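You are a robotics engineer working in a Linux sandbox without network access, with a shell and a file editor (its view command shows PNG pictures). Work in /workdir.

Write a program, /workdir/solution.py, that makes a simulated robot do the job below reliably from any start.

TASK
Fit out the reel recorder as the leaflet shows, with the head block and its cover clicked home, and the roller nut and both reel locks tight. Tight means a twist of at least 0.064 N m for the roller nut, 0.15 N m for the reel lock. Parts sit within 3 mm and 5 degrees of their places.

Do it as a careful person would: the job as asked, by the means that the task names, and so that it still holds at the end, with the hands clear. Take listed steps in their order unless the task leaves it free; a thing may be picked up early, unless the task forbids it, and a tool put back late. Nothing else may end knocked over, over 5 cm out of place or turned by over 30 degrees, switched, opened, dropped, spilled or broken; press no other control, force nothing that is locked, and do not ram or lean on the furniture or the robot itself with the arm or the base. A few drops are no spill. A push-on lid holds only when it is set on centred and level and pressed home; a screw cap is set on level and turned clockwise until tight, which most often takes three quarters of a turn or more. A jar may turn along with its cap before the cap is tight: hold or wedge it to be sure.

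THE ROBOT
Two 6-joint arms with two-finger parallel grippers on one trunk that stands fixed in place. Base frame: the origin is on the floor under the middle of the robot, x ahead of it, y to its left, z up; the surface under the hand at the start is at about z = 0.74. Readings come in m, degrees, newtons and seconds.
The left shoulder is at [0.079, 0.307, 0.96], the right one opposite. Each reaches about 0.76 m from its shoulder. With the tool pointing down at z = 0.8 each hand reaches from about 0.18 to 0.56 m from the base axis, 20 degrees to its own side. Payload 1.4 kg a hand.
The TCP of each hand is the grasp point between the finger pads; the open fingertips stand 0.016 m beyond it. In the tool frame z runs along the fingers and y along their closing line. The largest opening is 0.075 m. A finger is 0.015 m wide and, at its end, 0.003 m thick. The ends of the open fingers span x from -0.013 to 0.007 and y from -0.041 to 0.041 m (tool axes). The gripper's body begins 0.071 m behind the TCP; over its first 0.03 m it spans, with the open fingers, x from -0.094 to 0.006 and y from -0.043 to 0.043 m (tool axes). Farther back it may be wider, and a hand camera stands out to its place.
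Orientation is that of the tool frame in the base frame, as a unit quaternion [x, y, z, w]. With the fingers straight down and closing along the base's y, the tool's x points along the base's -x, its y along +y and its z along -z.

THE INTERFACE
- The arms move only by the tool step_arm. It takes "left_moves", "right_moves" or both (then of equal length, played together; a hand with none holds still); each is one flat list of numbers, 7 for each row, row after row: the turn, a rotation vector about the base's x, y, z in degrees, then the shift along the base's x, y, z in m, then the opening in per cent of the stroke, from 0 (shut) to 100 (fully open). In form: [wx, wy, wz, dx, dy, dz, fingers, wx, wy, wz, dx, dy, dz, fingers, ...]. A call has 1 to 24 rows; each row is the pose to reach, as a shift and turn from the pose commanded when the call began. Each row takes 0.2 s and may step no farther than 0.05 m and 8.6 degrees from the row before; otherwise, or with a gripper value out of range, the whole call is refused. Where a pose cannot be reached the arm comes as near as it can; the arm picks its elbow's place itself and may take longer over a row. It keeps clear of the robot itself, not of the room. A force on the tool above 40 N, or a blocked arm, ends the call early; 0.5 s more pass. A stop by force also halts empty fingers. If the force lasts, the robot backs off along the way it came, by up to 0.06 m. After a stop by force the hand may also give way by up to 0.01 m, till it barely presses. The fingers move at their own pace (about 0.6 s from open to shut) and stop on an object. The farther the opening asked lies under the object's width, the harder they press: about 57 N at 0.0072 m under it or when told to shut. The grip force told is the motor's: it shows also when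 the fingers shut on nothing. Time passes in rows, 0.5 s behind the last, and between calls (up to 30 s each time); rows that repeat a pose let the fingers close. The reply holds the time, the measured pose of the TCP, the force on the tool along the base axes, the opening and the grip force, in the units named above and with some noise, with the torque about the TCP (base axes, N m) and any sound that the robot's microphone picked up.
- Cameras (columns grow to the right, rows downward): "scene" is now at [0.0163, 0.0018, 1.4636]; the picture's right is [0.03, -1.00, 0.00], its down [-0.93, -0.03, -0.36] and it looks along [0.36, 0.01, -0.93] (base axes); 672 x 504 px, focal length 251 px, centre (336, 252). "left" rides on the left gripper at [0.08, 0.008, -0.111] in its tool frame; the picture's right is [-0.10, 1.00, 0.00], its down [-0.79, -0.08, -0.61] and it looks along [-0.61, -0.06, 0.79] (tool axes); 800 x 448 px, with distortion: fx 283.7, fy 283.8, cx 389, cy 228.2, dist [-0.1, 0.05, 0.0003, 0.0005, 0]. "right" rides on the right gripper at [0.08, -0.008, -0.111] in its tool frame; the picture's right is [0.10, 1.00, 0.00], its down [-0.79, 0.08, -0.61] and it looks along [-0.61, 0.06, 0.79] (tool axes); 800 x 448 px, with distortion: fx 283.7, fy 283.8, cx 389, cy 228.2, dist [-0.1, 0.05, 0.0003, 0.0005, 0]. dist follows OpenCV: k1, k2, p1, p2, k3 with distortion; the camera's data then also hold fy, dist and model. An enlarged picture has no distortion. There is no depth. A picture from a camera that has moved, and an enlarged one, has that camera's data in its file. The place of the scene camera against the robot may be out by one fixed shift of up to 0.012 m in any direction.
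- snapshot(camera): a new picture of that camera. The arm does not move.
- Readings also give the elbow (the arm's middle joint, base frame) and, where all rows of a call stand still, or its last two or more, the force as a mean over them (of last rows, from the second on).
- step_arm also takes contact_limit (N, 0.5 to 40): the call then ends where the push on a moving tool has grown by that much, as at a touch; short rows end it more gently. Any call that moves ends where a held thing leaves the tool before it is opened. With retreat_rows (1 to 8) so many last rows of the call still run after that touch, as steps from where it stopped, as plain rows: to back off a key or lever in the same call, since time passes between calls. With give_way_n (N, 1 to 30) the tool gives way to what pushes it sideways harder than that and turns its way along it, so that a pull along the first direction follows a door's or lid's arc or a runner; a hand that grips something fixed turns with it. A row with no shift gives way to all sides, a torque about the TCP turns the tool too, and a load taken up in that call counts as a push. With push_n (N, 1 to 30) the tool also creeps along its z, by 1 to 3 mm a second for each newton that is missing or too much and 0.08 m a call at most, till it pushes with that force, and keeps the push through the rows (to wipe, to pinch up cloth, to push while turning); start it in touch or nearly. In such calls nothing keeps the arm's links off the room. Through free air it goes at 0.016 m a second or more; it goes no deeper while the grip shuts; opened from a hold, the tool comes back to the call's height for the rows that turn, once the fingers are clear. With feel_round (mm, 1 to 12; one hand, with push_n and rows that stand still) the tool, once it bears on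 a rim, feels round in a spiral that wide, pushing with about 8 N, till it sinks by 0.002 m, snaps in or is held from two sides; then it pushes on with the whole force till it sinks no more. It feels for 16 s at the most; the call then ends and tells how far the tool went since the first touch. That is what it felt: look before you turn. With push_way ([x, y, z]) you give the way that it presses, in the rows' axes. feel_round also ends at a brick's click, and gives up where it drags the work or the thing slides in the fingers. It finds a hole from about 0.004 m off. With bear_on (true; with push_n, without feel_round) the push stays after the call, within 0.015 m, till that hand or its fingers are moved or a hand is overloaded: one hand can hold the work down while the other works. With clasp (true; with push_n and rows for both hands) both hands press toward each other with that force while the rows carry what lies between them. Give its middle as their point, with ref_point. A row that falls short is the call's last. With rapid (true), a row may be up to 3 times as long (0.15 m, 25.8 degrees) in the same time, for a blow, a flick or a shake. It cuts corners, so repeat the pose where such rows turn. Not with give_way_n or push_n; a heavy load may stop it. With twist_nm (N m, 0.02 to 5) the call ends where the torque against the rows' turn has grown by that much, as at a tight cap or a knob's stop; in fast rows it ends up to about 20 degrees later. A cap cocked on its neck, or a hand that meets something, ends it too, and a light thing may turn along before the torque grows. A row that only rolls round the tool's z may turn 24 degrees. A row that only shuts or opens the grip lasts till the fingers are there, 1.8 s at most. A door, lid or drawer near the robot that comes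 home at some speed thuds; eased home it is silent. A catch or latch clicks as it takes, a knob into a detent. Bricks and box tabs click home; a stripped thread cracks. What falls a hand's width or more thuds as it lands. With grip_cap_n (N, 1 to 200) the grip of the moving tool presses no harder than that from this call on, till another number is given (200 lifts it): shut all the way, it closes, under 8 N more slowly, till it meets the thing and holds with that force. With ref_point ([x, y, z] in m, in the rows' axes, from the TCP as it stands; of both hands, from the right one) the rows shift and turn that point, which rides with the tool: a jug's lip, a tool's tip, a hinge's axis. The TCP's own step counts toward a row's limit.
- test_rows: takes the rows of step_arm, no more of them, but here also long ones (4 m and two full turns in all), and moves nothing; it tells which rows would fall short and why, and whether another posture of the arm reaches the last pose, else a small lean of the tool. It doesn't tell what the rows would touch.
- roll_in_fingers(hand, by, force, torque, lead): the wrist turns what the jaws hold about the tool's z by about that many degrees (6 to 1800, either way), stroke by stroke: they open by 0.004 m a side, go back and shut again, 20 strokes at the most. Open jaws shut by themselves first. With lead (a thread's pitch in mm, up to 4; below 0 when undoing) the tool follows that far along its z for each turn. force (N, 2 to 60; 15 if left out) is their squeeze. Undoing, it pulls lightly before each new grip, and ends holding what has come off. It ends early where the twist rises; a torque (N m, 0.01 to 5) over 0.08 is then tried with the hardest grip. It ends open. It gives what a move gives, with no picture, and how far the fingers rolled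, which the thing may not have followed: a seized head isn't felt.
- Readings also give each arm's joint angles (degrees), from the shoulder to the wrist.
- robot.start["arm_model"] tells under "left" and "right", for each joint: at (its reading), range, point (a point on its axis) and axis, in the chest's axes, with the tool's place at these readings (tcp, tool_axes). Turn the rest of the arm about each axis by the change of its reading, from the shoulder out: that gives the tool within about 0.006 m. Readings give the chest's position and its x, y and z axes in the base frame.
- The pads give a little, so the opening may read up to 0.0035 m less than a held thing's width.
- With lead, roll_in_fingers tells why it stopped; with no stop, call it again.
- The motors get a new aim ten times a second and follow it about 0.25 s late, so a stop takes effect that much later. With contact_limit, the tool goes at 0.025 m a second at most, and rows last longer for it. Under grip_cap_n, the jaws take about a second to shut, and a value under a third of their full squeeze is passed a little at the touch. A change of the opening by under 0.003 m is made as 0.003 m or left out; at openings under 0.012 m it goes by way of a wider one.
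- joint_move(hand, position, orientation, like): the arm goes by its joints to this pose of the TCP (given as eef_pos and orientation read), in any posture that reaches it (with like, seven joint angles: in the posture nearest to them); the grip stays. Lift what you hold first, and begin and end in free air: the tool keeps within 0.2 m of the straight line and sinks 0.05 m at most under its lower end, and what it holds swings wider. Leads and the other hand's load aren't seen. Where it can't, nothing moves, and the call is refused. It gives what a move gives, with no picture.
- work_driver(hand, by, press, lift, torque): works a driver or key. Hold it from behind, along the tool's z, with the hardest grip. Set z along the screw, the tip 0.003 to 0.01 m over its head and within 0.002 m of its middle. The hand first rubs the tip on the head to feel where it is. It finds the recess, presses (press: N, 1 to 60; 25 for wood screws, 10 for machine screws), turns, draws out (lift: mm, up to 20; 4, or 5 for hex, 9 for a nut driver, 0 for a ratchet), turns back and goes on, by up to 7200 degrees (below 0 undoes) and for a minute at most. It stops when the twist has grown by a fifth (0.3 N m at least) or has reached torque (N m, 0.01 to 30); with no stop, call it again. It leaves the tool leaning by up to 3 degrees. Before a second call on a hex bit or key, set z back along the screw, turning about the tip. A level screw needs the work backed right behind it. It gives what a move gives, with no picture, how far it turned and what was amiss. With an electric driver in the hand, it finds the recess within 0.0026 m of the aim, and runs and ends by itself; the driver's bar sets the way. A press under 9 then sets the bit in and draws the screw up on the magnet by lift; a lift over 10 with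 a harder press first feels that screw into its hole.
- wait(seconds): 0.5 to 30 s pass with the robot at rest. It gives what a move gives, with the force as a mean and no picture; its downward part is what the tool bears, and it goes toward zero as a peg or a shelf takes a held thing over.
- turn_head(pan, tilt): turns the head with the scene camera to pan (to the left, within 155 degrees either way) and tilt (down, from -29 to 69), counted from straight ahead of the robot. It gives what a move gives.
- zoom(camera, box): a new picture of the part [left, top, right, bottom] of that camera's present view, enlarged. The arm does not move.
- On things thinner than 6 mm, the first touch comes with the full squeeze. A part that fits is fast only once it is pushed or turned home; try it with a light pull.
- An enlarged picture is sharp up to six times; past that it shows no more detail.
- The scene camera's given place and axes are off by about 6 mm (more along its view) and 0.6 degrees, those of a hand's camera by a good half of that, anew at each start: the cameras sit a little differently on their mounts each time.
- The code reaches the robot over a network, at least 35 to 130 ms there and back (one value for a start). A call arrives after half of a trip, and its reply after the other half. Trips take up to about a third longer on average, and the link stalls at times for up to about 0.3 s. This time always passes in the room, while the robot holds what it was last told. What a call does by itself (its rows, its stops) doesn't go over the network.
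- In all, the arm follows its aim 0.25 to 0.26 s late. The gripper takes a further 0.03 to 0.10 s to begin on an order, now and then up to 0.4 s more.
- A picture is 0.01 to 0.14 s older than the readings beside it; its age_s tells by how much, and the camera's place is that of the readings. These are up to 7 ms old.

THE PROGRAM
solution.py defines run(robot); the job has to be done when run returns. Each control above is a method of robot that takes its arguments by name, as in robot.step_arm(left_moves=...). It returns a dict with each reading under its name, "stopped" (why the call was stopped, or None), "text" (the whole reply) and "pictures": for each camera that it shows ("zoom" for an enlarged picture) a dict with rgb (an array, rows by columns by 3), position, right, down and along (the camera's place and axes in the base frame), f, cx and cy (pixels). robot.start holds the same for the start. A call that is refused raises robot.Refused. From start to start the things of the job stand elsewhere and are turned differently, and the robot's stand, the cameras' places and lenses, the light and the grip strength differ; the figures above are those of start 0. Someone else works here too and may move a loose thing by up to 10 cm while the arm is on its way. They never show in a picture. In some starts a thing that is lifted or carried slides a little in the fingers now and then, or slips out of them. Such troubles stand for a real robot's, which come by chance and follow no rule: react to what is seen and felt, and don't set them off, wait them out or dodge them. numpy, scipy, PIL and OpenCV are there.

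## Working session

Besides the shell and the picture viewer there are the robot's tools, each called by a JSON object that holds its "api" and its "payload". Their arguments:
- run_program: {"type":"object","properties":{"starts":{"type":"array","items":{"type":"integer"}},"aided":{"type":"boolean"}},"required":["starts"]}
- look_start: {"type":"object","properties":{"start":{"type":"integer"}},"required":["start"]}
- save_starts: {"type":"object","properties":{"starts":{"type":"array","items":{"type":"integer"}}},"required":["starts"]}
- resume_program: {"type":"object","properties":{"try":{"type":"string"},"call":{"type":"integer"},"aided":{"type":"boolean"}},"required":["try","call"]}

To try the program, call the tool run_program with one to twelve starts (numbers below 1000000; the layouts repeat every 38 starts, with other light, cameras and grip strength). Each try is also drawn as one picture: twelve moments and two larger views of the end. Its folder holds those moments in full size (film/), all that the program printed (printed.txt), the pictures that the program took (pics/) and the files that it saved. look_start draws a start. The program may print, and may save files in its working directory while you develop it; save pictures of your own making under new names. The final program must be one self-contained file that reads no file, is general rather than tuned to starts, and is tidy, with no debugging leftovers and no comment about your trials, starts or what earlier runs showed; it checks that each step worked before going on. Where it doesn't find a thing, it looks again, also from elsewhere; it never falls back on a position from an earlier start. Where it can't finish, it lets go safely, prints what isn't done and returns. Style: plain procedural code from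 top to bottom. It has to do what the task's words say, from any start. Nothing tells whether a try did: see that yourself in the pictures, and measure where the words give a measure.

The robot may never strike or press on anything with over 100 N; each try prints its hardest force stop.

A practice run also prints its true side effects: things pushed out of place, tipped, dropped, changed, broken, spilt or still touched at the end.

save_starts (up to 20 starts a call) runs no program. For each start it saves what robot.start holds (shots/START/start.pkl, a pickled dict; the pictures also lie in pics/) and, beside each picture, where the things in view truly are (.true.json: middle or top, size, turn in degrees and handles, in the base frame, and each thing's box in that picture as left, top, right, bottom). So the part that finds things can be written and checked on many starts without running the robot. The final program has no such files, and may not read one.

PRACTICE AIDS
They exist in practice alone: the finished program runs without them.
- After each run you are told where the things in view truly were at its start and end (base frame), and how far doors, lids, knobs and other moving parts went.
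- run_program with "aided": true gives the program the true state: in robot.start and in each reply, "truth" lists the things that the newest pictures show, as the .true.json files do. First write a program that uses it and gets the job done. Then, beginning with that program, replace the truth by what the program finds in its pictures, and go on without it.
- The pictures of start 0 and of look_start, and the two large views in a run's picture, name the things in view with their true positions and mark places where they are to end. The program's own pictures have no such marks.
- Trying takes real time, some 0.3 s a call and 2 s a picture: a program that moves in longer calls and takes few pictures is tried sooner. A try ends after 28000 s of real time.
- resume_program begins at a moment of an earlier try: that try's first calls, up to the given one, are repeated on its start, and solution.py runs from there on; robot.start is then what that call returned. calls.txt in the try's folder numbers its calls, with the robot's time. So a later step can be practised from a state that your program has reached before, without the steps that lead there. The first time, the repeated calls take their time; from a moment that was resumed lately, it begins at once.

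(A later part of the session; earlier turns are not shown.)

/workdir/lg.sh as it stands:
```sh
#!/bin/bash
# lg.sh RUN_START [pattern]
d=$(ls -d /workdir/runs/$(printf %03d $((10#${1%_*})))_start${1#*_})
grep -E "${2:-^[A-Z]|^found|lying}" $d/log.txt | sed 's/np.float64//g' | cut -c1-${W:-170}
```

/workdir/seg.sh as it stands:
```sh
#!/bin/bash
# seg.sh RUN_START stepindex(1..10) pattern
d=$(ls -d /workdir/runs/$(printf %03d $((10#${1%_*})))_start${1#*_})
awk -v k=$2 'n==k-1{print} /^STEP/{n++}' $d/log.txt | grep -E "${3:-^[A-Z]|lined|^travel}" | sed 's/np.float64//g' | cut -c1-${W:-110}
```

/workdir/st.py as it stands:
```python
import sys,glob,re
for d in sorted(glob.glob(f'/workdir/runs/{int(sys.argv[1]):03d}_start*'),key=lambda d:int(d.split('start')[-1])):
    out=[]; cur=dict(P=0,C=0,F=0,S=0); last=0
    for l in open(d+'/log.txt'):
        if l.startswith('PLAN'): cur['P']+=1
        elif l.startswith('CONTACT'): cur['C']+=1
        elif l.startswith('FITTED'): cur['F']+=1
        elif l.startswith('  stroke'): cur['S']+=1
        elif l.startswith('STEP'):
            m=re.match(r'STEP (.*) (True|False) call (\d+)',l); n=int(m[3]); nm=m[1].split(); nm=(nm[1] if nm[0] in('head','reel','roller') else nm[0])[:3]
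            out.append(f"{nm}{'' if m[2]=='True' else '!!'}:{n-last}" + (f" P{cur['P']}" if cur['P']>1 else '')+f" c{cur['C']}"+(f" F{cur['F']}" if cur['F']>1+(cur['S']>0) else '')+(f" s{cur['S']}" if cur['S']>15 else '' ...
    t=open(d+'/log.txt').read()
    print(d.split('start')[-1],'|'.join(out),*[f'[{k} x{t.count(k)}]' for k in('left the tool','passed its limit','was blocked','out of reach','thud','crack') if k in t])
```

{"api": "run_program", "payload": {"starts": [76,77,78,79,80,81,82,83,84,85,86,87]}}

```text
start 76: the program ran to its end; ended at 1651 s after 937 calls; force stops 0; side effects: none; picture: runs/026_start76/film.png
truly, at the start (base frame, m): reel recorder middle [0.416, 0.049, 0.79], turned -8.0 degrees; guide roller middle [0.553, 0.243, 0.748], turned -3.0 degrees; guide roller middle [0.387, -0.423, 0.748], turned -52.0 degrees; rubber pinch roller middle [0.453, 0.251, 0.746], turned 64.0 degrees; red tape reel middle [0.393, -0.19, 0.746], turned -130.0 degrees; empty blue reel middle [0.629, 0.41, 0.746], turned -160.0 degrees; head block middle [0.484, 0.422, 0.749], turned 107.0 degrees; head cover middle [0.451, -0.344, 0.756], turned -54.0 degrees; roller nut middle [0.473, -0.45, 0.747], turned 74.0 degrees; reel lock middle [0.315, 0.295, 0.749], turned 107.0 degrees; reel lock middle [0.534, -0.177, 0.749], turned -104.0 degrees
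truly, at the end (base frame, m): reel recorder middle [0.416, 0.05, 0.79], turned -8.0 degrees; guide roller middle [0.293, 0.005, 0.822], turned -69.0 degrees; guide roller middle [0.522, -0.028, 0.822], turned -14.0 degrees; rubber pinch roller middle [0.465, -0.032, 0.82], turned 13.0 degrees; red tape reel middle [0.347, 0.101, 0.822], turned 170.0 degrees; empty blue reel middle [0.498, 0.081, 0.822], turned -58.0 degrees; head cover middle [0.379, -0.012, 0.826], turned -8.0 degrees; roller nut middle [0.465, -0.032, 0.833], turned 158.0 degrees; reel lock middle [0.498, 0.08, 0.837], turned 170.0 degrees; reel lock middle [0.347, 0.102, 0.837], turned -106.0 degrees
All parts are fitted.

start 77: the program ran to its end; ended at 1630 s after 899 calls; force stops 0; side effects: none; picture: runs/026_start77/film.png
truly, at the start (base frame, m): reel recorder middle [0.409, 0.069, 0.79], turned 10.0 degrees; guide roller middle [0.47, 0.251, 0.748], turned -162.0 degrees; guide roller middle [0.428, -0.335, 0.748], turned -169.0 degrees; rubber pinch roller middle [0.604, 0.251, 0.746], turned -121.0 degrees; red tape reel middle [0.354, -0.198, 0.746], turned 99.0 degrees; empty blue reel middle [0.343, 0.37, 0.746], turned 106.0 degrees; head block middle [0.587, 0.325, 0.749], turned 143.0 degrees; head cover middle [0.509, -0.341, 0.756], turned -170.0 degrees; roller nut middle [0.63, -0.158, 0.747], turned 147.0 degrees; reel lock middle [0.454, -0.454, 0.749], turned 151.0 degrees
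truly, at the end (base frame, m): reel recorder middle [0.409, 0.069, 0.79], turned 10.0 degrees; guide roller middle [0.534, 0.027, 0.822], turned -165.0 degrees; guide roller middle [0.305, -0.012, 0.822], turned 158.0 degrees; rubber pinch roller middle [0.48, 0.006, 0.82], turned -157.0 degrees; red tape reel middle [0.327, 0.097, 0.822], turned -172.0 degrees; empty blue reel middle [0.477, 0.123, 0.822], turned 8.0 degrees; head cover middle [0.393, -0.001, 0.826], turned -170.0 degrees; roller nut middle [0.481, 0.006, 0.833], turned 175.0 degrees; reel lock middle [0.477, 0.123, 0.837], turned -101.0 degrees; reel lock middle [0.327, 0.097, 0.837], turned 166.0 degrees
All parts are fitted.

start 78: the program ran to its end; ended at 1632 s after 926 calls; force stops 0; side effects: none; picture: runs/026_start78/film.png
truly, at the start (base frame, m): reel recorder middle [0.361, 0.02, 0.79], turned -90.0 degrees; guide roller middle [0.265, 0.331, 0.748], turned -139.0 degrees; guide roller middle [0.456, -0.426, 0.748], turned -131.0 degrees; rubber pinch roller middle [0.335, 0.402, 0.746], turned 122.0 degrees; red tape reel middle [0.441, -0.24, 0.746], turned -58.0 degrees; empty blue reel middle [0.42, 0.258, 0.746], turned -96.0 degrees; head block middle [0.535, 0.401, 0.749], turned -86.0 degrees; head cover middle [0.363, -0.51, 0.756], turned 48.0 degrees; reel lock middle [0.542, 0.193, 0.749], turned 113.0 degrees; reel lock middle [0.633, -0.391, 0.749], turned -51.0 degrees
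truly, at the end (base frame, m): reel recorder middle [0.361, 0.02, 0.79], turned -90.0 degrees; guide roller middle [0.299, 0.136, 0.822], turned -169.0 degrees; guide roller middle [0.299, -0.097, 0.822], turned -155.0 degrees; rubber pinch roller middle [0.288, -0.04, 0.82], turned 125.0 degrees; red tape reel middle [0.403, 0.095, 0.822], turned -92.0 degrees; empty blue reel middle [0.403, -0.056, 0.822], turned -88.0 degrees; head cover middle [0.295, 0.048, 0.826], turned 90.0 degrees; roller nut middle [0.287, -0.04, 0.833], turned -165.0 degrees; reel lock middle [0.403, 0.096, 0.837], turned 71.0 degrees; reel lock middle [0.403, -0.056, 0.837], turned 47.0 degrees
All parts are fitted.

start 79: the program ran to its end; ended at 1651 s after 915 calls; force stops 0; side effects: none; picture: runs/026_start79/film.png
truly, at the start (base frame, m): reel recorder middle [0.383, -0.022, 0.79], turned -176.0 degrees; guide roller middle [0.633, 0.395, 0.748], turned 122.0 degrees; guide roller middle [0.412, -0.39, 0.748], turned -28.0 degrees; rubber pinch roller middle [0.473, 0.449, 0.746], turned 102.0 degrees; red tape reel middle [0.329, -0.258, 0.746], turned -98.0 degrees; empty blue reel middle [0.28, 0.259, 0.746], turned 11.0 degrees; head block middle [0.433, 0.373, 0.749], turned 158.0 degrees; head cover middle [0.468, -0.535, 0.756], turned 60.0 degrees; roller nut middle [0.593, -0.452, 0.747], turned 34.0 degrees; reel lock middle [0.336, 0.151, 0.749], turned 93.0 degrees; reel lock middle [0.66, -0.305, 0.749], turned 80.0 degrees
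truly, at the end (base frame, m): reel recorder middle [0.383, -0.022, 0.79], turned -176.0 degrees; guide roller middle [0.494, 0.048, 0.822], turned 128.0 degrees; guide roller middle [0.263, 0.031, 0.822], turned -37.0 degrees; rubber pinch roller middle [0.317, 0.047, 0.82], turned -14.0 degrees; red tape reel middle [0.461, -0.059, 0.822], turned 7.0 degrees; empty blue reel middle [0.31, -0.069, 0.822], turned 1.0 degrees; head cover middle [0.406, 0.045, 0.826], turned 4.0 degrees; roller nut middle [0.318, 0.047, 0.833], turned 162.0 degrees; reel lock middle [0.31, -0.07, 0.837], turned 97.0 degrees; reel lock middle [0.462, -0.059, 0.837], turned 42.0 degrees
All parts are fitted.

start 80: the program ran to its end; ended at 1752 s after 1044 calls; force stops 0; side effects: none; picture: runs/026_start80/film.png
truly, at the start (base frame, m): reel recorder middle [0.425, 0.26, 0.79], turned -90.0 degrees; guide roller middle [0.305, 0.475, 0.748], turned -114.0 degrees; guide roller middle [0.351, -0.114, 0.748], turned -69.0 degrees; rubber pinch roller middle [0.57, 0.563, 0.746], turned 129.0 degrees; red tape reel middle [0.473, 0.001, 0.746], turned -99.0 degrees; empty blue reel middle [0.456, 0.506, 0.746], turned -9.0 degrees; head block middle [0.483, 0.693, 0.749], turned 136.0 degrees; head cover middle [0.444, -0.19, 0.756], turned 15.0 degrees; roller nut middle [0.604, 0.183, 0.747], turned 71.0 degrees; reel lock middle [0.412, 0.704, 0.749], turned 169.0 degrees; reel lock middle [0.296, 0.045, 0.749], turned 31.0 degrees
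truly, at the end (base frame, m): reel recorder middle [0.425, 0.26, 0.79], turned -90.0 degrees; guide roller middle [0.363, 0.144, 0.822], turned -60.0 degrees; guide roller middle [0.363, 0.376, 0.822], turned -9.0 degrees; rubber pinch roller middle [0.351, 0.2, 0.82], turned 154.0 degrees; red tape reel middle [0.467, 0.336, 0.822], turned -88.0 degrees; empty blue reel middle [0.467, 0.184, 0.822], turned -92.0 degrees; head cover middle [0.359, 0.288, 0.826], turned -90.0 degrees; roller nut middle [0.351, 0.2, 0.833], turned 151.0 degrees; reel lock middle [0.467, 0.184, 0.837], turned 158.0 degrees; reel lock middle [0.467, 0.336, 0.837], turned -1.0 degrees
All parts are fitted.

start 81: the program ran to its end; ended at 833 s after 582 calls; force stops 0; side effects: none; picture: runs/026_start81/film.png
truly, at the start (base frame, m): reel recorder middle [0.463, 0.099, 0.79], turned -93.0 degrees; guide roller middle [0.575, 0.458, 0.748], turned 18.0 degrees; guide roller middle [0.648, -0.31, 0.748], turned 60.0 degrees; rubber pinch roller middle [0.436, 0.651, 0.746], turned 0.0 degrees; red tape reel middle [0.45, -0.168, 0.746], turned -48.0 degrees; empty blue reel middle [0.508, 0.358, 0.746], turned -86.0 degrees; head block middle [0.658, 0.372, 0.749], turned 94.0 degrees; head cover middle [0.747, -0.222, 0.756], turned -69.0 degrees; roller nut middle [0.398, -0.353, 0.747], turned 48.0 degrees; reel lock middle [0.639, 0.298, 0.749], turned -71.0 degrees; reel lock middle [0.552, -0.322, 0.749], turned -133.0 degrees
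truly, at the end (base frame, m): reel recorder middle [0.463, 0.099, 0.79], turned -93.0 degrees; guide roller middle [0.408, 0.219, 0.822], turned 44.0 degrees; guide roller middle [0.395, -0.013, 0.822], turned 45.0 degrees; rubber pinch roller middle [0.436, 0.651, 0.746], turned 0.0 degrees; red tape reel middle [0.45, -0.168, 0.746], turned -48.0 degrees; empty blue reel middle [0.508, 0.358, 0.746], turned -86.0 degrees; head block middle [0.658, 0.372, 0.749], turned 94.0 degrees; head cover middle [0.747, -0.222, 0.756], turned -69.0 degrees; roller nut middle [0.398, -0.353, 0.747], turned 48.0 degrees; reel lock middle [0.639, 0.298, 0.749], turned -71.0 degrees; reel lock middle [0.552, -0.322, 0.749], turned -133.0 degrees
Not done: guide roller, head block, head cover, pinch roller, roller nut, red reel, blue reel, reel lock, reel lock

start 82: the program ran to its end; ended at 1669 s after 941 calls; force stops 0; side effects: none; picture: runs/026_start82/film.png
truly, at the start (base frame, m): reel recorder middle [0.345, -0.023, 0.79], turned 174.0 degrees; guide roller middle [0.55, 0.428, 0.748], turned -37.0 degrees; guide roller middle [0.573, 0.016, 0.748], turned 110.0 degrees; rubber pinch roller middle [0.602, 0.426, 0.746], turned 116.0 degrees; red tape reel middle [0.371, -0.283, 0.746], turned -42.0 degrees; empty blue reel middle [0.595, 0.231, 0.746], turned 56.0 degrees; head block middle [0.304, 0.307, 0.749], turned 153.0 degrees; head cover middle [0.373, -0.436, 0.756], turned 117.0 degrees; roller nut middle [0.492, -0.25, 0.747], turned 1.0 degrees; reel lock middle [0.39, 0.284, 0.749], turned 54.0 degrees; reel lock middle [0.477, -0.404, 0.749], turned -2.0 degrees; recorder leaflet middle [0.709, -0.097, 0.873],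 turned -90.0 degrees
truly, at the end (base frame, m): reel recorder middle [0.344, -0.023, 0.79], turned 174.0 degrees; guide roller middle [0.235, 0.051, 0.822], turned 27.0 degrees; guide roller middle [0.466, 0.026, 0.822], turned 88.0 degrees; rubber pinch roller middle [0.292, 0.057, 0.82], turned -38.0 degrees; red tape reel middle [0.415, -0.073, 0.822], turned 176.0 degrees; empty blue reel middle [0.264, -0.057, 0.822], turned -8.0 degrees; head cover middle [0.379, 0.039, 0.826], turned 174.0 degrees; roller nut middle [0.293, 0.056, 0.833], turned 116.0 degrees; reel lock middle [0.265, -0.057, 0.837], turned 66.0 degrees; reel lock middle [0.416, -0.073, 0.837], turned -81.0 degrees
All parts are fitted.

start 83: the program ran to its end; ended at 1923 s after 1141 calls; force stops 0; side effects: none; picture: runs/026_start83/film.png
truly, at the start (base frame, m): reel recorder middle [0.435, 0.104, 0.79], turned 1.0 degrees; guide roller middle [0.535, 0.56, 0.748], turned -128.0 degrees; guide roller middle [0.645, -0.195, 0.748], turned 48.0 degrees; rubber pinch roller middle [0.609, 0.503, 0.746], turned -100.0 degrees; red tape reel middle [0.415, -0.129, 0.746], turned -106.0 degrees; empty blue reel middle [0.498, 0.336, 0.746], turned -100.0 degrees; head block middle [0.67, 0.394, 0.749], turned 111.0 degrees; head cover middle [0.51, -0.312, 0.756], turned -94.0 degrees; roller nut middle [0.409, -0.389, 0.747], turned -13.0 degrees; reel lock middle [0.379, 0.504, 0.749], turned -129.0 degrees; reel lock middle [0.364, -0.244, 0.749], turned -126.0 degrees
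truly, at the end (base frame, m): reel recorder middle [0.435, 0.104, 0.79], turned 1.0 degrees; guide roller middle [0.552, 0.045, 0.822], turned 175.0 degrees; guide roller middle [0.321, 0.039, 0.822], turned 157.0 degrees; rubber pinch roller middle [0.496, 0.032, 0.82], turned 178.0 degrees; red tape reel middle [0.357, 0.145, 0.822], turned 1.0 degrees; empty blue reel middle [0.509, 0.148, 0.822], turned -176.0 degrees; head cover middle [0.408, 0.038, 0.826], turned 1.0 degrees; roller nut middle [0.497, 0.032, 0.833], turned 14.0 degrees; reel lock middle [0.51, 0.148, 0.837], turned -141.0 degrees; reel lock middle [0.358, 0.144, 0.837], turned -80.0 degrees
All parts are fitted.

start 84: the program ran to its end; ended at 705 s after 496 calls; force stops 1, the hardest at 40 N; side effects: none; picture: runs/026_start84/film.png
truly, at the start (base frame, m): reel recorder middle [0.32, 0.021, 0.79], turned -82.0 degrees; guide roller middle [0.567, 0.479, 0.748], turned 6.0 degrees; guide roller middle [0.205, -0.211, 0.748], turned -81.0 degrees; rubber pinch roller middle [0.568, 0.416, 0.746], turned -50.0 degrees; red tape reel middle [0.425, -0.247, 0.746], turned 179.0 degrees; empty blue reel middle [0.396, 0.359, 0.746], turned -27.0 degrees; head block middle [0.249, 0.316, 0.749], turned 155.0 degrees; head cover middle [0.298, -0.244, 0.756], turned -4.0 degrees; roller nut middle [0.41, -0.421, 0.747], turned -55.0 degrees; reel lock middle [0.297, 0.546, 0.749], turned -126.0 degrees; reel lock middle [0.576, -0.175, 0.749], turned -22.0 degrees
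truly, at the end (base frame, m): reel recorder middle [0.32, 0.021, 0.79], turned -82.0 degrees; guide roller middle [0.243, 0.128, 0.822], turned -118.0 degrees; guide roller middle [0.223, -0.205, 0.751], turned -90.0 degrees; rubber pinch roller middle [0.568, 0.416, 0.746], turned -50.0 degrees; red tape reel middle [0.425, -0.247, 0.746], turned 179.0 degrees; empty blue reel middle [0.396, 0.359, 0.746], turned -27.0 degrees; head block middle [0.249, 0.316, 0.749], turned 155.0 degrees; head cover middle [0.276, -0.271, 0.756], turned 2.0 degrees; roller nut middle [0.41, -0.421, 0.747], turned -55.0 degrees; reel lock middle [0.297, 0.546, 0.749], turned -126.0 degrees; reel lock middle [0.576, -0.175, 0.749], turned -22.0 degrees
Not done: guide roller, head block, head cover, pinch roller, roller nut, red reel, blue reel, reel lock, reel lock

start 85: the program ran to its end; ended at 1627 s after 944 calls; force stops 0; side effects: none; picture: runs/026_start85/film.png
truly, at the start (base frame, m): reel recorder middle [0.401, 0.053, 0.79], turned -85.0 degrees; guide roller middle [0.28, 0.368, 0.748], turned -151.0 degrees; guide roller middle [0.628, -0.288, 0.748], turned -172.0 degrees; rubber pinch roller middle [0.442, 0.519, 0.746], turned -115.0 degrees; red tape reel middle [0.358, -0.353, 0.746], turned 74.0 degrees; empty blue reel middle [0.449, 0.31, 0.746], turned -88.0 degrees; head block middle [0.587, 0.371, 0.749], turned 142.0 degrees; head cover middle [0.416, -0.206, 0.756], turned 39.0 degrees; roller nut middle [0.219, -0.053, 0.747], turned 101.0 degrees; reel lock middle [0.602, 0.481, 0.749], turned 165.0 degrees; reel lock middle [0.502, -0.26, 0.749], turned -103.0 degrees
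truly, at the end (base frame, m): reel recorder middle [0.401, 0.053, 0.79], turned -85.0 degrees; guide roller middle [0.329, 0.164, 0.822], turned -165.0 degrees; guide roller middle [0.349, -0.067, 0.822], turned -79.0 degrees; rubber pinch roller middle [0.332, -0.012, 0.82], turned -123.0 degrees; red tape reel middle [0.436, 0.132, 0.822], turned 98.0 degrees; empty blue reel middle [0.449, -0.019, 0.822], turned -86.0 degrees; head cover middle [0.333, 0.076, 0.826], turned 95.0 degrees; roller nut middle [0.332, -0.013, 0.833], turned 32.0 degrees; reel lock middle [0.436, 0.132, 0.837], turned 174.0 degrees; reel lock middle [0.449, -0.019, 0.837], turned -17.0 degrees
All parts are fitted.

start 86: the program ran to its end; ended at 1585 s after 899 calls; force stops 0; side effects: none; picture: runs/026_start86/film.png
truly, at the start (base frame, m): reel recorder middle [0.389, 0.096, 0.79], turned 176.0 degrees; guide roller middle [0.374, 0.531, 0.748], turned -148.0 degrees; guide roller middle [0.403, -0.398, 0.748], turned -100.0 degrees; rubber pinch roller middle [0.315, 0.609, 0.746], turned -177.0 degrees; red tape reel middle [0.373, -0.183, 0.746], turned -90.0 degrees; empty blue reel middle [0.324, 0.356, 0.746], turned 144.0 degrees; head block middle [0.591, 0.472, 0.749], turned -70.0 degrees; head cover middle [0.237, -0.286, 0.756], turned -92.0 degrees; roller nut middle [0.295, -0.072, 0.747], turned -143.0 degrees; reel lock middle [0.381, 0.586, 0.749], turned 150.0 degrees; reel lock middle [0.537, -0.283, 0.749], turned -54.0 degrees
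truly, at the end (base frame, m): reel recorder middle [0.389, 0.096, 0.79], turned 176.0 degrees; guide roller middle [0.509, 0.15, 0.822], turned -167.0 degrees; guide roller middle [0.278, 0.165, 0.822], turned -28.0 degrees; rubber pinch roller middle [0.334, 0.174, 0.82], turned -164.0 degrees; red tape reel middle [0.462, 0.048, 0.822], turned -1.0 degrees; empty blue reel middle [0.31, 0.059, 0.822], turned -7.0 degrees; head cover middle [0.422, 0.16, 0.826], turned -4.0 degrees; roller nut middle [0.335, 0.174, 0.833], turned 3.0 degrees; reel lock middle [0.462, 0.049, 0.837], turned 16.0 degrees; reel lock middle [0.311, 0.059, 0.837], turned -64.0 degrees
All parts are fitted.

start 87: the program ran to its end; ended at 1582 s after 938 calls; force stops 0; side effects: none; picture: runs/026_start87/film.png
truly, at the start (base frame, m): reel recorder middle [0.399, 0.161, 0.79], turned 2.0 degrees; guide roller middle [0.324, 0.645, 0.748], turned 111.0 degrees; guide roller middle [0.501, -0.311, 0.748], turned -90.0 degrees; rubber pinch roller middle [0.335, 0.34, 0.746], turned 67.0 degrees; red tape reel middle [0.509, -0.138, 0.746], turned -94.0 degrees; empty blue reel middle [0.492, 0.371, 0.746], turned -101.0 degrees; head block middle [0.226, 0.518, 0.749], turned -174.0 degrees; head cover middle [0.253, -0.138, 0.756], turned 3.0 degrees; roller nut middle [0.533, 0.001, 0.747], turned -109.0 degrees; reel lock middle [0.521, 0.508, 0.749], turned -127.0 degrees; reel lock middle [0.372, -0.124, 0.749], turned 20.0 degrees
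truly, at the end (base frame, m): reel recorder middle [0.399, 0.161, 0.79], turned 2.0 degrees; guide roller middle [0.516, 0.103, 0.822], turned 87.0 degrees; guide roller middle [0.285, 0.096, 0.822], turned -97.0 degrees; rubber pinch roller middle [0.461, 0.089, 0.82], turned 101.0 degrees; red tape reel middle [0.321, 0.201, 0.822], turned 5.0 degrees; empty blue reel middle [0.473, 0.205, 0.822], turned 179.0 degrees; head cover middle [0.373, 0.095, 0.826], turned 2.0 degrees; roller nut middle [0.461, 0.089, 0.833], turned -88.0 degrees; reel lock middle [0.322, 0.201, 0.837], turned 171.0 degrees; reel lock middle [0.474, 0.206, 0.837], turned 87.0 degrees
All parts are fitted.
```

```bash
cd /workdir; python3 st.py 26; W=140 ./lg.sh 26_81 '^[A-Z]|^found|lying|  press|heard' | head -120
```

```text
76 gui:93 c2|gui:59 c2|blo:65 c2|cov:66 c2|pin:54 c2|nut:143 c2|red:83 P2 c2|blu:77 P2 c2|loc:144 c2|loc:152 c2 [out of reach x1]
77 gui:99 c2|gui:51 c2|blo:57 c2|cov:61 c2|pin:53 c2|nut:163 c2 s18|red:57 c2|blu:48 c2|loc:159 c2|loc:150 c2
78 gui:93 c2|gui:53 c2|blo:61 c2|cov:62 c2|pin:56 c2|nut:171 c2|red:49 c2|blu:69 c2|loc:158 c2|loc:152 c2
79 gui:103 c2|gui:50 c2|blo:61 c2|cov:60 c2|pin:63 c4|nut:148 c2|red:56 c2|blu:55 c2|loc:167 P2 c2|loc:150 c2
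80 gui:147 P3 c2|gui:55 c2|blo:107 P3 c2|cov:87 P2 c2|pin:50 c2|nut:146 c2|red:91 P2 c2|blu:56 c2|loc:155 c2|loc:149 c2 [left the tool x2]
81 gui:93 c2|gui!!:488 c1 [left the tool x1]
82 gui:140 P2 c1 F3|gui:44 c2|blo:50 c2|cov:53 c2|pin:56 c2|nut:151 c2|red:92 P2 c2|blu:52 c2|loc:151 c2|loc:150 c2
83 gui:99 c2|gui:54 c2|blo:89 c4|cov:56 c2|pin:56 c2|nut:179 P2 c2 s17|red:205 P2 c8|blu:60 c2|loc:159 c2|loc:183 c3
84 gui:89 c2|gui!!:406 P6 c2 [passed its limit x1]
85 gui:100 c2|gui:53 c2|blo:88 P2 c2|cov:58 c2|pin:63 c2|nut:152 c2|red:77 c3|blu:55 c2|loc:143 c2|loc:153 c2
86 gui:104 c2|gui:54 c2|blo:67 c2|cov:63 c2|pin:53 c2|nut:150 c2|red:64 c2|blu:56 c2|loc:145 c2|loc:142 c2
87 gui:97 c2|gui:59 c3|blo:55 c2|cov:60 c2|pin:52 c2|nut:152 c2|red:93 c3|blu:67 c2|loc:149 c2|loc:153 c2
CALIB left [-0.46 -0.86  0.42 -2.39 -0.62  1.48] [-0.05 -0.01  1.87] 1.0 [472.86  98.56 810.    -0.    -0.   -93.72]
CALIB right [ 0.59  1.07 -0.6  -2.15  2.33 -0.8 ] [ 0.    0.32 -1.78] 0.56 [472.16  95.9  810.    -0.    -0.   -93.48]
found pinch roller 0.99 [448.55 655.54  -0.  ]
found reel lock 0.99 [650.62 296.67  -0.  ]
found head cover 0.99 [ 755.19 -227.94  110.78]
found head block 0.98 [669.59 371.39  93.4 ]
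found reel lock 0.96 [ 559.09 -327.59    0.  ]
found blue reel 0.96 [519.09 357.44  91.21]
found red reel 0.95 [ 456.81 -173.15  134.15]
found guide roller 0.94 [ 655.5  -316.12    0.  ]
found roller nut 0.93 [ 404.2  -358.86    0.  ]
found guide roller 0.91 [587.4 459.3  -0. ]
PLAN guide roller left 24 4.2 False call 44
  lying guide roller [(0.79)] 157 match 0.95 [-4.87 -0.34  4.96 -0.74 -0.25  0.  ] z 0.745
  lying guide roller [(0.79)] 365 match 0.83 [ 0.11  0.76 -0.51 -0.61 -0.53  0.  ] z 0.7445
CONTACT guide roller [ 2.93 -0.27  1.57  0.45 -0.7  -0.62]
SPOT [0. 0.] [0. 0.]
CONTACT guide roller [ 0.21 -0.19 -8.8   1.43 -0.46  0.77]
  press 8 [ 0.6  -0.22 -0.66  0.29 -0.2   0.01] False False
  press 14 [ 0.68  0.67 -1.27  0.39 -0.16 -0.09] False True
FITTED guide roller 0.62 270 [-0.03  0.15  0.1   0.1   0.43 -0.  ] True
STEP guide roller True call 93 t 138.5 cpu 26
PLAN guide roller right 30 7.9 False call 93
  lying guide roller [(0.77)] 149 match 0.93 [ 1.43  6.13 -3.89 -0.77  0.29 -0.  ] z 0.7361
  lying guide roller [(0.82)] 372 match 0.89 [-3.02  1.23 -0.29 -0.38  0.21 -0.  ] z 0.7358
CONTACT guide roller [ 4.68  0.17  1.39  0.43 -0.56 -0.06]
SPOT [0. 0.] [0. 0.]
found pinch roller 0.99 [448.55 655.54  -0.  ]
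found reel lock 0.99 [650.62 296.66  -0.  ]
found head cover 0.99 [ 755.19 -227.94  110.78]
found head block 0.97 [669.59 371.39  93.4 ]
found reel lock 0.96 [ 559.09 -327.58    0.  ]
found blue reel 0.96 [519.09 357.44  91.24]
found red reel 0.95 [ 456.78 -173.17  128.82]
found roller nut 0.93 [ 404.19 -358.88    0.  ]
found pinch roller 0.99 [448.55 655.53  -0.  ]
found reel lock 0.99 [650.62 296.67  -0.  ]
found head cover 0.99 [ 755.19 -227.94  110.78]
found head block 0.97 [669.62 371.41  93.43]
found reel lock 0.96 [ 559.09 -327.59    0.  ]
found blue reel 0.96 [519.07 357.42  96.38]
found red reel 0.96 [ 456.8  -173.15  134.12]
found roller nut 0.94 [ 404.19 -358.87    0.  ]
found pinch roller 0.99 [448.55 655.53  -0.  ]
found reel lock 0.99 [650.62 296.67  -0.  ]
found head cover 0.98 [ 755.19 -227.94  110.78]
found head block 0.97 [669.62 371.41  93.42]
found reel lock 0.96 [ 559.09 -327.58    0.  ]
found blue reel 0.95 [519.07 357.42  96.36]
found red reel 0.95 [ 456.81 -173.15  134.16]
found roller nut 0.93 [ 404.19 -358.86    0.  ]
found pinch roller 0.99 [448.55 655.54  -0.  ]
found reel lock 0.99 [650.62 296.67  -0.  ]
found head cover 0.99 [ 755.19 -227.94  110.78]
found head block 0.97 [669.63 371.41  93.43]
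found blue reel 0.96 [519.09 357.44  91.23]
found reel lock 0.96 [ 559.09 -327.59    0.  ]
found red reel 0.95 [ 456.78 -173.16  128.82]
found roller nut 0.93 [ 404.19 -358.87    0.  ]
found pinch roller 0.99 [448.55 655.53  -0.  ]
found reel lock 0.99 [650.62 296.67  -0.  ]
found head cover 0.99 [ 755.19 -227.94  110.77]
found head block 0.97 [669.59 371.37  93.17]
found reel lock 0.96 [ 559.09 -327.59    0.  ]
found blue reel 0.96 [519.1  357.44  91.23]
found red reel 0.95 [ 456.78 -173.16  128.82]
found roller nut 0.93 [ 404.2  -358.86    0.  ]
found pinch roller 0.99 [448.56 655.54  -0.  ]
found reel lock 0.99 [650.62 296.67  -0.  ]
found head cover 0.99 [ 755.19 -227.94  110.78]
found head block 0.98 [669.62 371.41  93.44]
found blue reel 0.96 [519.09 357.44  91.22]
found reel lock 0.96 [ 559.09 -327.59    0.  ]
found red reel 0.96 [ 456.81 -173.15  134.14]
found roller nut 0.93 [ 404.18 -358.88    0.  ]
found pinch roller 0.99 [448.56 655.55  -0.  ]
found reel lock 0.99 [650.62 296.67  -0.  ]
found head cover 0.99 [ 755.19 -227.94  110.78]
found head block 0.97 [669.6  371.37  93.16]
found blue reel 0.96 [519.1  357.44  91.23]
found reel lock 0.96 [ 559.09 -327.59    0.  ]
found red reel 0.95 [ 456.8  -173.15  134.13]
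found roller nut 0.93 [ 404.2  -358.86    0.  ]
found pinch roller 0.99 [448.55 655.53  -0.  ]
found reel lock 0.99 [650.62 296.67  -0.  ]
found head cover 0.99 [ 755.19 -227.94  110.78]
found head block 0.97 [669.62 371.4   93.43]
found blue reel 0.96 [519.07 357.43  96.47]
found reel lock 0.96 [ 559.09 -327.59    0.  ]
found red reel 0.95 [ 456.81 -173.15  134.14]
found roller nut 0.94 [ 404.19 -358.88    0.  ]
found pinch roller 0.99 [448.55 655.54  -0.  ]
found reel lock 0.99 [650.62 296.67  -0.  ]
found head cover 0.99 [ 755.19 -227.94  110.78]
found head block 0.97 [669.62 371.41  93.43]
found reel lock 0.96 [ 559.09 -327.59    0.  ]
found blue reel 0.96 [519.09 357.43  91.21]
found red reel 0.95 [ 456.78 -173.16  128.84]
found roller nut 0.93 [ 404.19 -358.87    0.  ]
found pinch roller 0.99 [448.55 655.54  -0.  ]
found reel lock 0.99 [650.62 296.67  -0.  ]
found head cover 0.99 [ 755.19 -227.94  110.79]
found head block 0.97 [669.62 371.41  93.42]
found reel lock 0.96 [ 559.09 -327.59    0.  ]
found blue reel 0.96 [519.07 357.42  96.38]
found red reel 0.96 [ 456.8  -173.15  134.12]
found roller nut 0.93 [ 404.19 -358.87    0.  ]
found pinch roller 0.99 [448.56 655.54  -0.  ]
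found reel lock 0.99 [650.62 296.67  -0.  ]
found head cover 0.99 [ 755.19 -227.94  110.78]
found head block 0.98 [669.6  371.39  93.41]
found reel lock 0.96 [ 559.09 -327.59    0.  ]
found blue reel 0.96 [519.09 357.43  91.22]
found red reel 0.96 [ 456.82 -173.15  134.15]
found roller nut 0.93 [ 404.19 -358.87    0.  ]
STEP guide roller False call 581 t 829.0 cpu 152
```

```bash
cd /workdir; W=200 ./lg.sh 26_84 '^[A-Z]|^found|lying|  press|heard|stopped|held' | head -70
```

```text
CALIB left [ 0.74 -0.6   1.61  2.01  1.28 -0.62] [ 0.09 -0.09  4.28] 1.0 [306.33  20.43 810.     0.     0.   -82.89]
CALIB right [ 1.47 -0.42  0.9  -0.12  1.22 -2.53] [-0.15  0.15  2.01] 0.97 [311.82  23.62 810.     0.     0.   -81.74]
found reel lock 1.0 [282.53 553.34  -0.  ]
found pinch roller 1.0 [556.77 424.16  -0.  ]
found reel lock 0.97 [ 572.49 -170.95    0.  ]
found head block 0.97 [237.17 319.82 155.08]
found red reel 0.96 [ 420.83 -245.83    2.23]
found blue reel 0.96 [384.23 365.33 156.33]
found roller nut 0.92 [ 408.49 -422.04    0.  ]
found guide roller 0.9 [554.53 487.69  -0.  ]
found head cover 0.89 [ 293.1  -244.46  176.67]
found guide roller 0.68 [ 199.8 -212.1    0. ]
PLAN guide roller left 18 4.2 False call 44
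  lying guide roller [(0.82)] 160 match 0.94 [ 1.39  3.48  4.55 -0.93 -0.42  0.  ] z 0.7445
  lying guide roller [(0.83)] 352 match 0.94 [ 2.89  0.43 -0.74 -0.98 -0.88  0.  ] z 0.7438
  held 0.96 295 [ 0.09  0.09 -0.5  -0.82 -0.25 -0.  ]
  held 0.84 298 [ 0.12 -0.12 -0.19  0.5  -0.53 -0.  ]
  held 0.88 291 [-0.16  0.16  0.18 -0.17  0.66  0.  ]
CONTACT guide roller [ 4.99 -0.58  1.42  0.06 -0.34 -0.27]
SPOT [0. 0.] [0. 0.]
  held 0.88 298 [-0.05  1.84  1.69 -0.15  0.6  -0.  ]
CONTACT guide roller [-0.26 -0.07 -3.49  0.9   1.73  3.11]
  press 8 [-0.81 -0.11 -0.22  0.38  0.21 -0.11] False False
  press 14 [-1.35  0.39 -1.    0.45  0.34 -0.18] False True
FITTED guide roller 0.71 267 [ 0.02  0.13 -0.48  0.1  -0.19 -0.  ] True
STEP guide roller True call 89 t 132.9 cpu 21
PLAN guide roller right -24 12.9 False call 89
  lying guide roller [(0.69)] 153 match 0.83 [-2.25  5.47  8.57 -0.35  0.58  0.  ] z 0.7486
  lying guide roller [(0.8)] 305 match 0.74 [ 0.07  0.1   2.   -0.21 -0.75 -0.  ] z 0.7506
  held 0.85 243 [-1.2  -1.26 -1.23 -4.51  2.05 -0.01]
  held 0.83 243 [ 0.12 -0.   -0.31  0.19 -0.38 -0.  ]
  held 0.87 235 [ -0.27  -3.3    1.4  -13.11   0.81  -0.68]
CONTACT guide roller [ 3.87 11.51  7.1   4.9   1.14 -1.92]
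  held 0.88 233 [ -0.32  -3.25   1.3  -12.88   0.99  -0.71]
  held 0.87 241 [ 0.07 -0.56 -0.26 -2.24  0.11  0.03]
CONTACT guide roller [ 4.36  8.08  8.94  4.39  1.57 -2.29]
  held 0.88 242 [ 0.08 -0.56 -0.28 -2.25  0.07  0.03]
[171 t241 r send10] p [ 198.34 -187.24  808.26] lag [-1.25  3.87  1.03 -5.59  7.54 -7.83] F [0.3, -0.9, 0.7] op 21.3  stopped in row 9 (right hand): the force on the tool passed its limit at 40 N (the
  held 0.82 259 [ 0.36 -1.1   0.53 -2.94 -1.15  0.  ]
PLAN guide roller right -24 15.1 False call 182
  lying guide roller [(0.41)] 160 match 0.21 [  1.09 -21.12   0.45  -0.16   0.02   0.  ] z 0.7404
found reel lock 1.0 [282.52 553.33  -0.  ]
found pinch roller 1.0 [556.76 424.16  -0.  ]
found reel lock 0.98 [ 572.49 -170.95    0.  ]
found head block 0.97 [237.17 319.81 155.09]
found red reel 0.96 [ 420.83 -245.82    2.25]
found blue reel 0.96 [384.23 365.32 151.07]
found head cover 0.95 [ 271.17 -271.55    2.98]
found roller nut 0.92 [ 408.47 -422.04    0.  ]
found guide roller 0.62 [ 219.76 -204.39   -0.  ]
PLAN guide roller right -12 10.0 False call 200
  lying guide roller [(0.43)] 162 match 0.29 [ 0.97  0.34 -0.16  0.41 -0.07  0.  ] z 0.7398
found pinch roller 1.0 [556.76 424.16  -0.  ]
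found reel lock 1.0 [282.52 553.34  -0.  ]
found reel lock 0.98 [ 572.49 -170.94    0.  ]
found head block 0.97 [237.18 319.82 155.09]
found red reel 0.96 [ 420.85 -245.79  177.06]
found blue reel 0.96 [384.23 365.33 156.34]
found head cover 0.95 [ 271.16 -271.55    2.99]
found roller nut 0.94 [ 408.5 -422.     0. ]
found reel lock 1.0 [282.52 553.34  -0.  ]
found pinch roller 1.0 [556.76 424.16  -0.  ]
found reel lock 0.98 [ 572.49 -170.94    0.  ]
found head block 0.97 [237.18 319.82 155.1 ]
found red reel 0.96 [ 420.83 -245.82    2.25]
found blue reel 0.96 [384.23 365.31 151.04]
found head cover 0.95 [ 271.18 -271.55    3.  ]
found roller nut 0.94 [ 408.49 -422.04    0.  ]
found reel lock 1.0 [282.53 553.33  -0.  ]
found pinch roller 1.0 [556.76 424.16  -0.  ]
```

```bash
cd /workdir; W=260 ./seg.sh 26_81 2 '.' | grep -v -E "^found" | sed -n '20,75p'
```

```text
[106 t160 r send6] p [ 642.19 -316.    754.35] lag [-0.06  0.1  -0.05 -0.03  0.08  0.02] F [1.0, 0.3, 0.6] op 17.5 {'grip_cap_n': 30} 
[106 t160 r gripped0] p [ 642.19 -316.    754.35] lag [-0.06  0.1  -0.05 -0.03  0.08  0.02] F [1.0, 0.3, 0.6] op 17.5  
[107 t162 r send5] p [ 639.07 -315.95  772.43] lag [ 0.   -1.99 -1.68  1.09 -0.    0.01] F [-1.4, 0.3, -4.4] op 17.5  
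  pic 45 (call 109) snapshot {'camera': 'right'}
  pic 46 (call 110) zoom {'camera': 'right', 'box': [296, 150, 465, 244]}
  held 0.79 301 [-3.36 -3.73 -0.08 -0.05  0.77  0.  ]
travel right 0 0 0.0 [45.3  30.32 74.83 62.   24.14 61.95]
[111 t167 r send16] p [392.49  -8.68 873.84] lag [ 0.02 -1.79  0.38  0.86  0.85  0.44] F [6.2, 5.7, -1.2] op 17.5  
  pic 47 (call 113) snapshot {'camera': 'right'}
  pic 48 (call 114) zoom {'camera': 'right', 'box': [292, 155, 454, 245]}
  held 0.82 315 [-0.08 -0.25 -0.16  0.17  0.41  0.  ]
  deck 0.96 338 [-6.18 -6.3  -0.08  0.6   0.33 -0.04] [0.1  0.15 0.13 0.08 0.07 0.06]
[115 t170 r send5] p [387.3  -6.3 859.1] lag [ 0.29  1.05  0.75 -1.2   0.98  0.57] F [1.0, 0.1, 2.3] op 17.5  
  settle 0 [ 2.18  0.4   0.34  0.11 -0.6  -0.12]
[116 t172 r send5] p [388.87  -5.32 859.65] lag [ 0.06 -0.13 -0.11  0.06  1.02  0.62] F [0.1, 0.4, -0.4] op 17.5  
  settle 1 [ 0.64 -0.59 -0.2  -0.78 -0.09  1.69]
  pic 49 (call 117) snapshot {'camera': 'right'}
  deck 0.94 355 [-4.39 -5.99 -1.39  0.29  0.13 -0.11] [0.11 0.15 0.12 0.07 0.07 0.06]
[118 t173 r send5] p [387.66  -6.03 856.81] lag [ 0.23  0.97  0.82 -1.17  0.7  -0.88] F [0.1, -0.6, 2.8] op 17.5  
  settle 0 [ 4.13  5.42 -2.69  0.12 -0.34  0.19]
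[119 t175 r send5] p [388.72  -3.68 852.  ] lag [ 0.07  0.88 -0.11 -1.37 -0.37 -0.98] F [-3.9, -2.8, 1.8] op 17.5  
  settle 1 [ 2.13  1.87  2.19 -0.05 -0.67 -0.67]
[120 t176 r send5] p [390.61  -3.4  852.99] lag [ 0.12 -1.52 -0.14 -0.93  0.   -0.62] F [1.6, 2.8, -2.9] op 17.5  
  settle 2 [ 0.3   1.71  1.17 -0.09 -0.39 -1.18]
[121 t178 r send5] p [391.09  -2.11 852.77] lag [-0.01 -0.21 -0.12  0.02 -0.02  0.61] F [-0.5, -0.8, -0.5] op 17.5  
  settle 3 [-0.16  0.33  1.43 -0.85 -0.17  0.21]
  pic 50 (call 122) snapshot {'camera': 'right'}
  deck 0.94 372 [-3.6  -5.28 -1.19  0.26  0.21 -0.28] [0.1  0.15 0.11 0.07 0.06 0.06]
  settle 0 [ 0.17 -0.36  1.53 -0.77 -0.13  0.04]
  lined up 1 roll 64
[123 t180 r send5] p [390.39  -2.52 851.14] lag [-0.06  1.52 -0.19 -0.03 -0.06  0.07] F [-3.4, -4.9, 1.7] op 17.5  
[124 t181 r send5] p [389.8   -2.71 850.6 ] lag [-0.    2.28  1.38  0.8  -1.21 -0.01] F [-1.5, -1.6, 5.7] op 17.5  
  pic 51 (call 125) snapshot {'camera': 'right'}
  deck 0.94 374 [-3.11 -6.8  -2.98  0.03 -0.03 -0.1 ] [0.1  0.15 0.11 0.07 0.06 0.06]
  pic 52 (call 126) zoom {'camera': 'right', 'box': [293, 155, 454, 245]}
  held 0.81 316 [ 0.15 -0.36  0.01 -0.63 -0.46  0.  ]
CONTACT guide roller [ 4.68  0.17  1.39  0.43 -0.56 -0.06]
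SPOT [0. 0.] [0. 0.]
[127 t183 r send4] p [388.96  -4.39 853.27] lag [ 0.08 -1.55 -0.88  0.22  0.02 -0.01] F [-1.4, -2.2, -3.1] op 17.5  
  settle 0 [-2.13 -1.37  1.36 -0.31 -0.59  0.15]
[128 t185 r send5] p [387.18  -6.67 853.5 ] lag [ 0.05 -1.56 -0.14  0.45 -0.06  0.78] F [3.1, 3.4, -2.8] op 17.5  
  settle 1 [-0.07  1.18  1.19 -0.18 -0.94  1.15]
[129 t186 r send5] p [387.68  -6.29 853.08] lag [ 0.06 -0.22 -0.14  0.01  0.02  0.96] F [0.0, 0.4, -1.2] op 17.5  
  settle 2 [-0.59  0.71  1.64 -0.6  -0.84  1.99]
[130 t188 r send5] p [386.39  -5.36 853.38] lag [-0.13 -1.54 -0.21 -0.03 -0.65  0.04] F [3.0, 2.5, -2.2] op 17.5  
  settle 3 [ 0.78 -0.25  1.38 -0.72 -0.99  1.79]
  pic 53 (call 131) snapshot {'camera': 'right'}
  deck 0.93 364 [-3.51 -5.75 -0.85  0.25  0.12 -0.18] [0.11 0.16 0.11 0.07 0.07 0.06]
  settle 0 [ 1.28 -0.22  2.98 -0.59 -1.22  1.71]
[132 t190 r send5] p [387.46  -4.73 854.35] lag [ 0.01 -1.64 -0.13  0.06  0.86  0.67] F [2.3, 3.9, -2.6] op 17.5  
  settle 1 [ 0.39 -0.62  1.99 -1.04 -0.82  2.57]
[133 t191 r send5] p [387.46  -4.64 854.55] lag [-0.05 -1.62 -0.14 -0.01  0.69 -0.93] F [0.1, 1.0, -3.1] op 17.5  
  settle 2 [ 0.4  -0.65  1.76 -0.98 -0.73  2.56]
[134 t193 r send5] p [387.56  -4.63 854.75] lag [ 0.01 -1.72 -0.15  0.01  0.81 -1.03] F [1.5, 1.4, -3.5] op 17.5  
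  settle 3 [ 0.34 -0.62  1.56 -1.   -0.72  2.53]
  pic 54 (call 135) snapshot {'camera': 'right'}
```

```bash
cd /workdir; W=230 ./seg.sh 26_84 2 '^\[|^[A-Z]|held|travel|lying|deck' | grep -v -E "^found" | sed -n '1,42p'
```

```text
PLAN guide roller right -24 12.9 False call 89
travel left 0 0 0.0 [73.55 -1.32 89.85 88.51 -1.14  1.39]
[90 t139 l send16] p [269.21 390.54 934.66] lag [ 0.25  0.9  -1.26  0.94 -0.54 -1.45] F [-4.5, -1.6, -2.9] op 39.8  
[91 t142 l send15] p [116.99 512.09 988.23] lag [ 0.5   0.37 -1.04  0.63 -0.38 -0.53] F [0.9, -4.7, -3.9] op 39.8  
travel right 0 0 0.0 [ 12.09  22.8  117.04  61.15 -12.42  29.32]
[92 t146 r send17] p [ 199.78 -213.06  808.85] lag [ 0.1   1.14  0.22 -0.55 -0.75  0.51] F [0.6, -1.7, 3.5] op 40.0  
  lying guide roller [(0.69)] 153 match 0.83 [-2.25  5.47  8.57 -0.35  0.58  0.  ] z 0.7486
[96 t150 r send5] p [ 194.12 -214.41  786.24] lag [ 0.12  1.07  0.32 -0.7  -0.62  0.63] F [-0.2, -0.4, 2.7] op 40.0  
[97 t151 r send5] p [ 195.5  -214.13  785.6 ] lag [ 0.09 -0.16 -0.12 -0.78  0.02  1.04] F [-1.9, -0.6, 0.4] op 40.0  
  lying guide roller [(0.8)] 305 match 0.74 [ 0.07  0.1   2.   -0.21 -0.75 -0.  ] z 0.7506
[101 t155 r send6] p [ 194.35 -213.15  770.24] lag [ 0.01  1.09  0.57 -0.92 -0.04 -0.5 ] F [0.4, -0.2, 2.5] op 40.0  
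[102 t156 r send5] p [ 195.24 -213.69  770.32] lag [-0.24 -0.14 -0.08 -1.    0.   -0.07] F [-2.2, 0.0, -0.1] op 40.0  
[103 t158 r send6] p [ 195.14 -213.28  770.2 ] lag [-0.14  0.05 -0.06  0.12  0.03  0.05] F [0.4, -0.5, 0.0] op 21.6 {'grip_cap_n': 30} 
[103 t158 r gripped0] p [ 195.14 -213.28  770.2 ] lag [-0.14  0.05 -0.06  0.12  0.03  0.05] F [0.4, -0.5, 0.0] op 21.6  
[104 t160 r send5] p [ 198.32 -212.04  794.89] lag [-0.15 -1.   -0.79  1.12  0.01 -0.01] F [-0.3, -1.7, -4.0] op 21.6  
  held 0.85 243 [-1.2  -1.26 -1.23 -4.51  2.05 -0.01]
travel right 0.17 0 0.01 [ 18.55  17.03 104.99  65.52 -28.75  71.88]
[108 t165 r send15] p [ 268.42 -105.19  880.11] lag [ 0.4   1.    0.54 -0.68 -1.14  1.03] F [0.6, -0.2, 2.1] op 21.6  
  held 0.83 243 [ 0.12 -0.   -0.31  0.19 -0.38 -0.  ]
  deck 1.0 290 [-1.68 -5.09 -5.2  -1.1  -0.67  0.28] [0.13 0.09 0.23 0.15 0.08 0.05]
[112 t168 r send6] p [ 268.75 -102.2   862.52] lag [ 0.53  1.02  0.67 -0.76  0.5   1.23] F [0.1, -1.8, 2.4] op 21.6  
  deck 0.99 273 [-1.29 -3.22 -4.12 -0.87 -0.37  0.39] [0.12 0.09 0.2  0.13 0.1  0.06]
[114 t170 r send4] p [ 269.83 -100.84  861.88] lag [ 0.52  1.46 -0.19 -0.62 -0.59  0.74] F [-1.4, -1.8, 2.9] op 21.6  
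[115 t172 r send5] p [270.28 -97.15 861.47] lag [ 0.08  1.42 -0.07 -1.86  0.21  0.81] F [-2.9, -1.3, 3.9] op 21.6  
[116 t173 r send5] p [270.58 -97.51 861.26] lag [ 0.1   1.53 -0.2  -1.73  1.27  0.65] F [-3.1, -1.7, 5.4] op 21.6  
[117 t175 r send5] p [269.86 -96.03 861.57] lag [ 0.53 -0.01 -0.14 -1.83  2.19  0.53] F [-0.1, -2.8, 2.0] op 21.6  
  deck 0.98 281 [-1.19 -1.92 -3.85 -0.48 -0.42  0.39] [0.12 0.09 0.19 0.13 0.1  0.06]
[119 t176 r send5] p [269.87 -96.25 861.18] lag [ 0.03  1.21 -0.13 -2.17  1.74 -0.55] F [-2.5, -0.8, 4.2] op 21.6  
[120 t178 r send5] p [269.86 -96.04 861.28] lag [-0.    1.24 -0.16 -2.28  1.91 -0.12] F [-2.6, -1.1, 5.2] op 21.6  
[121 t180 r send5] p [269.97 -96.16 861.16] lag [-0.    1.38 -0.13 -2.39  1.71 -0.45] F [-2.8, -0.4, 5.2] op 21.6  
  deck 0.98 285 [-0.94 -1.9  -4.22 -0.51 -0.4   0.4 ] [0.12 0.09 0.19 0.13 0.08 0.05]
[123 t181 r send5] p [270.27 -96.24 861.06] lag [ 0.07  1.53 -0.13 -2.55  2.02 -0.07] F [-4.5, -2.0, 6.7] op 21.6  
[124 t183 r send5] p [270.07 -95.83 861.16] lag [-0.11  1.31 -0.13 -2.5   1.72 -0.  ] F [-3.0, -1.5, 3.6] op 21.6  
[125 t185 r send5] p [270.36 -95.93 861.06] lag [ 0.05  1.34 -0.1  -2.51  2.07  0.02] F [-5.2, -2.1, 5.9] op 21.6  
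  deck 0.99 285 [-0.69 -1.62 -4.4  -0.54 -0.46  0.31] [0.12 0.09 0.19 0.13 0.08 0.05]
[127 t186 r send5] p [270.27 -95.74 860.97] lag [-0.05  1.23 -0.15 -2.42  2.19 -0.02] F [-3.4, -2.3, 4.4] op 21.6  
[128 t188 r send5] p [270.56 -95.64 861.27] lag [-0.03 -0.07 -0.12 -2.39  2.48  0.69] F [1.3, 0.0, 2.6] op 21.6  
[129 t190 r send5] p [270.46 -95.64 861.16] lag [ 0.03  1.22 -0.15 -2.4   2.02  0.07] F [-4.3, -1.1, 4.5] op 21.6  
  deck 0.99 285 [-0.83 -1.75 -4.25 -0.5  -0.43  0.38] [0.12 0.09 0.19 0.13 0.09 0.06]
[131 t191 r send5] p [270.46 -95.55 861.17] lag [-0.02  1.24 -0.14 -2.38  1.96 -0.59] F [-4.1, -1.1, 4.4] op 21.6  
[132 t193 r send5] p [270.66 -95.73 861.06] lag [ 0.03  1.35 -0.1  -2.41  2.08  0.01] F [-5.0, -2.0, 5.4] op 21.6  
[133 t194 r send5] p [270.66 -95.63 860.97] lag [-0.02  1.53 -0.14 -2.34  2.2  -0.01] F [-5.3, -2.8, 4.7] op 21.6  
```

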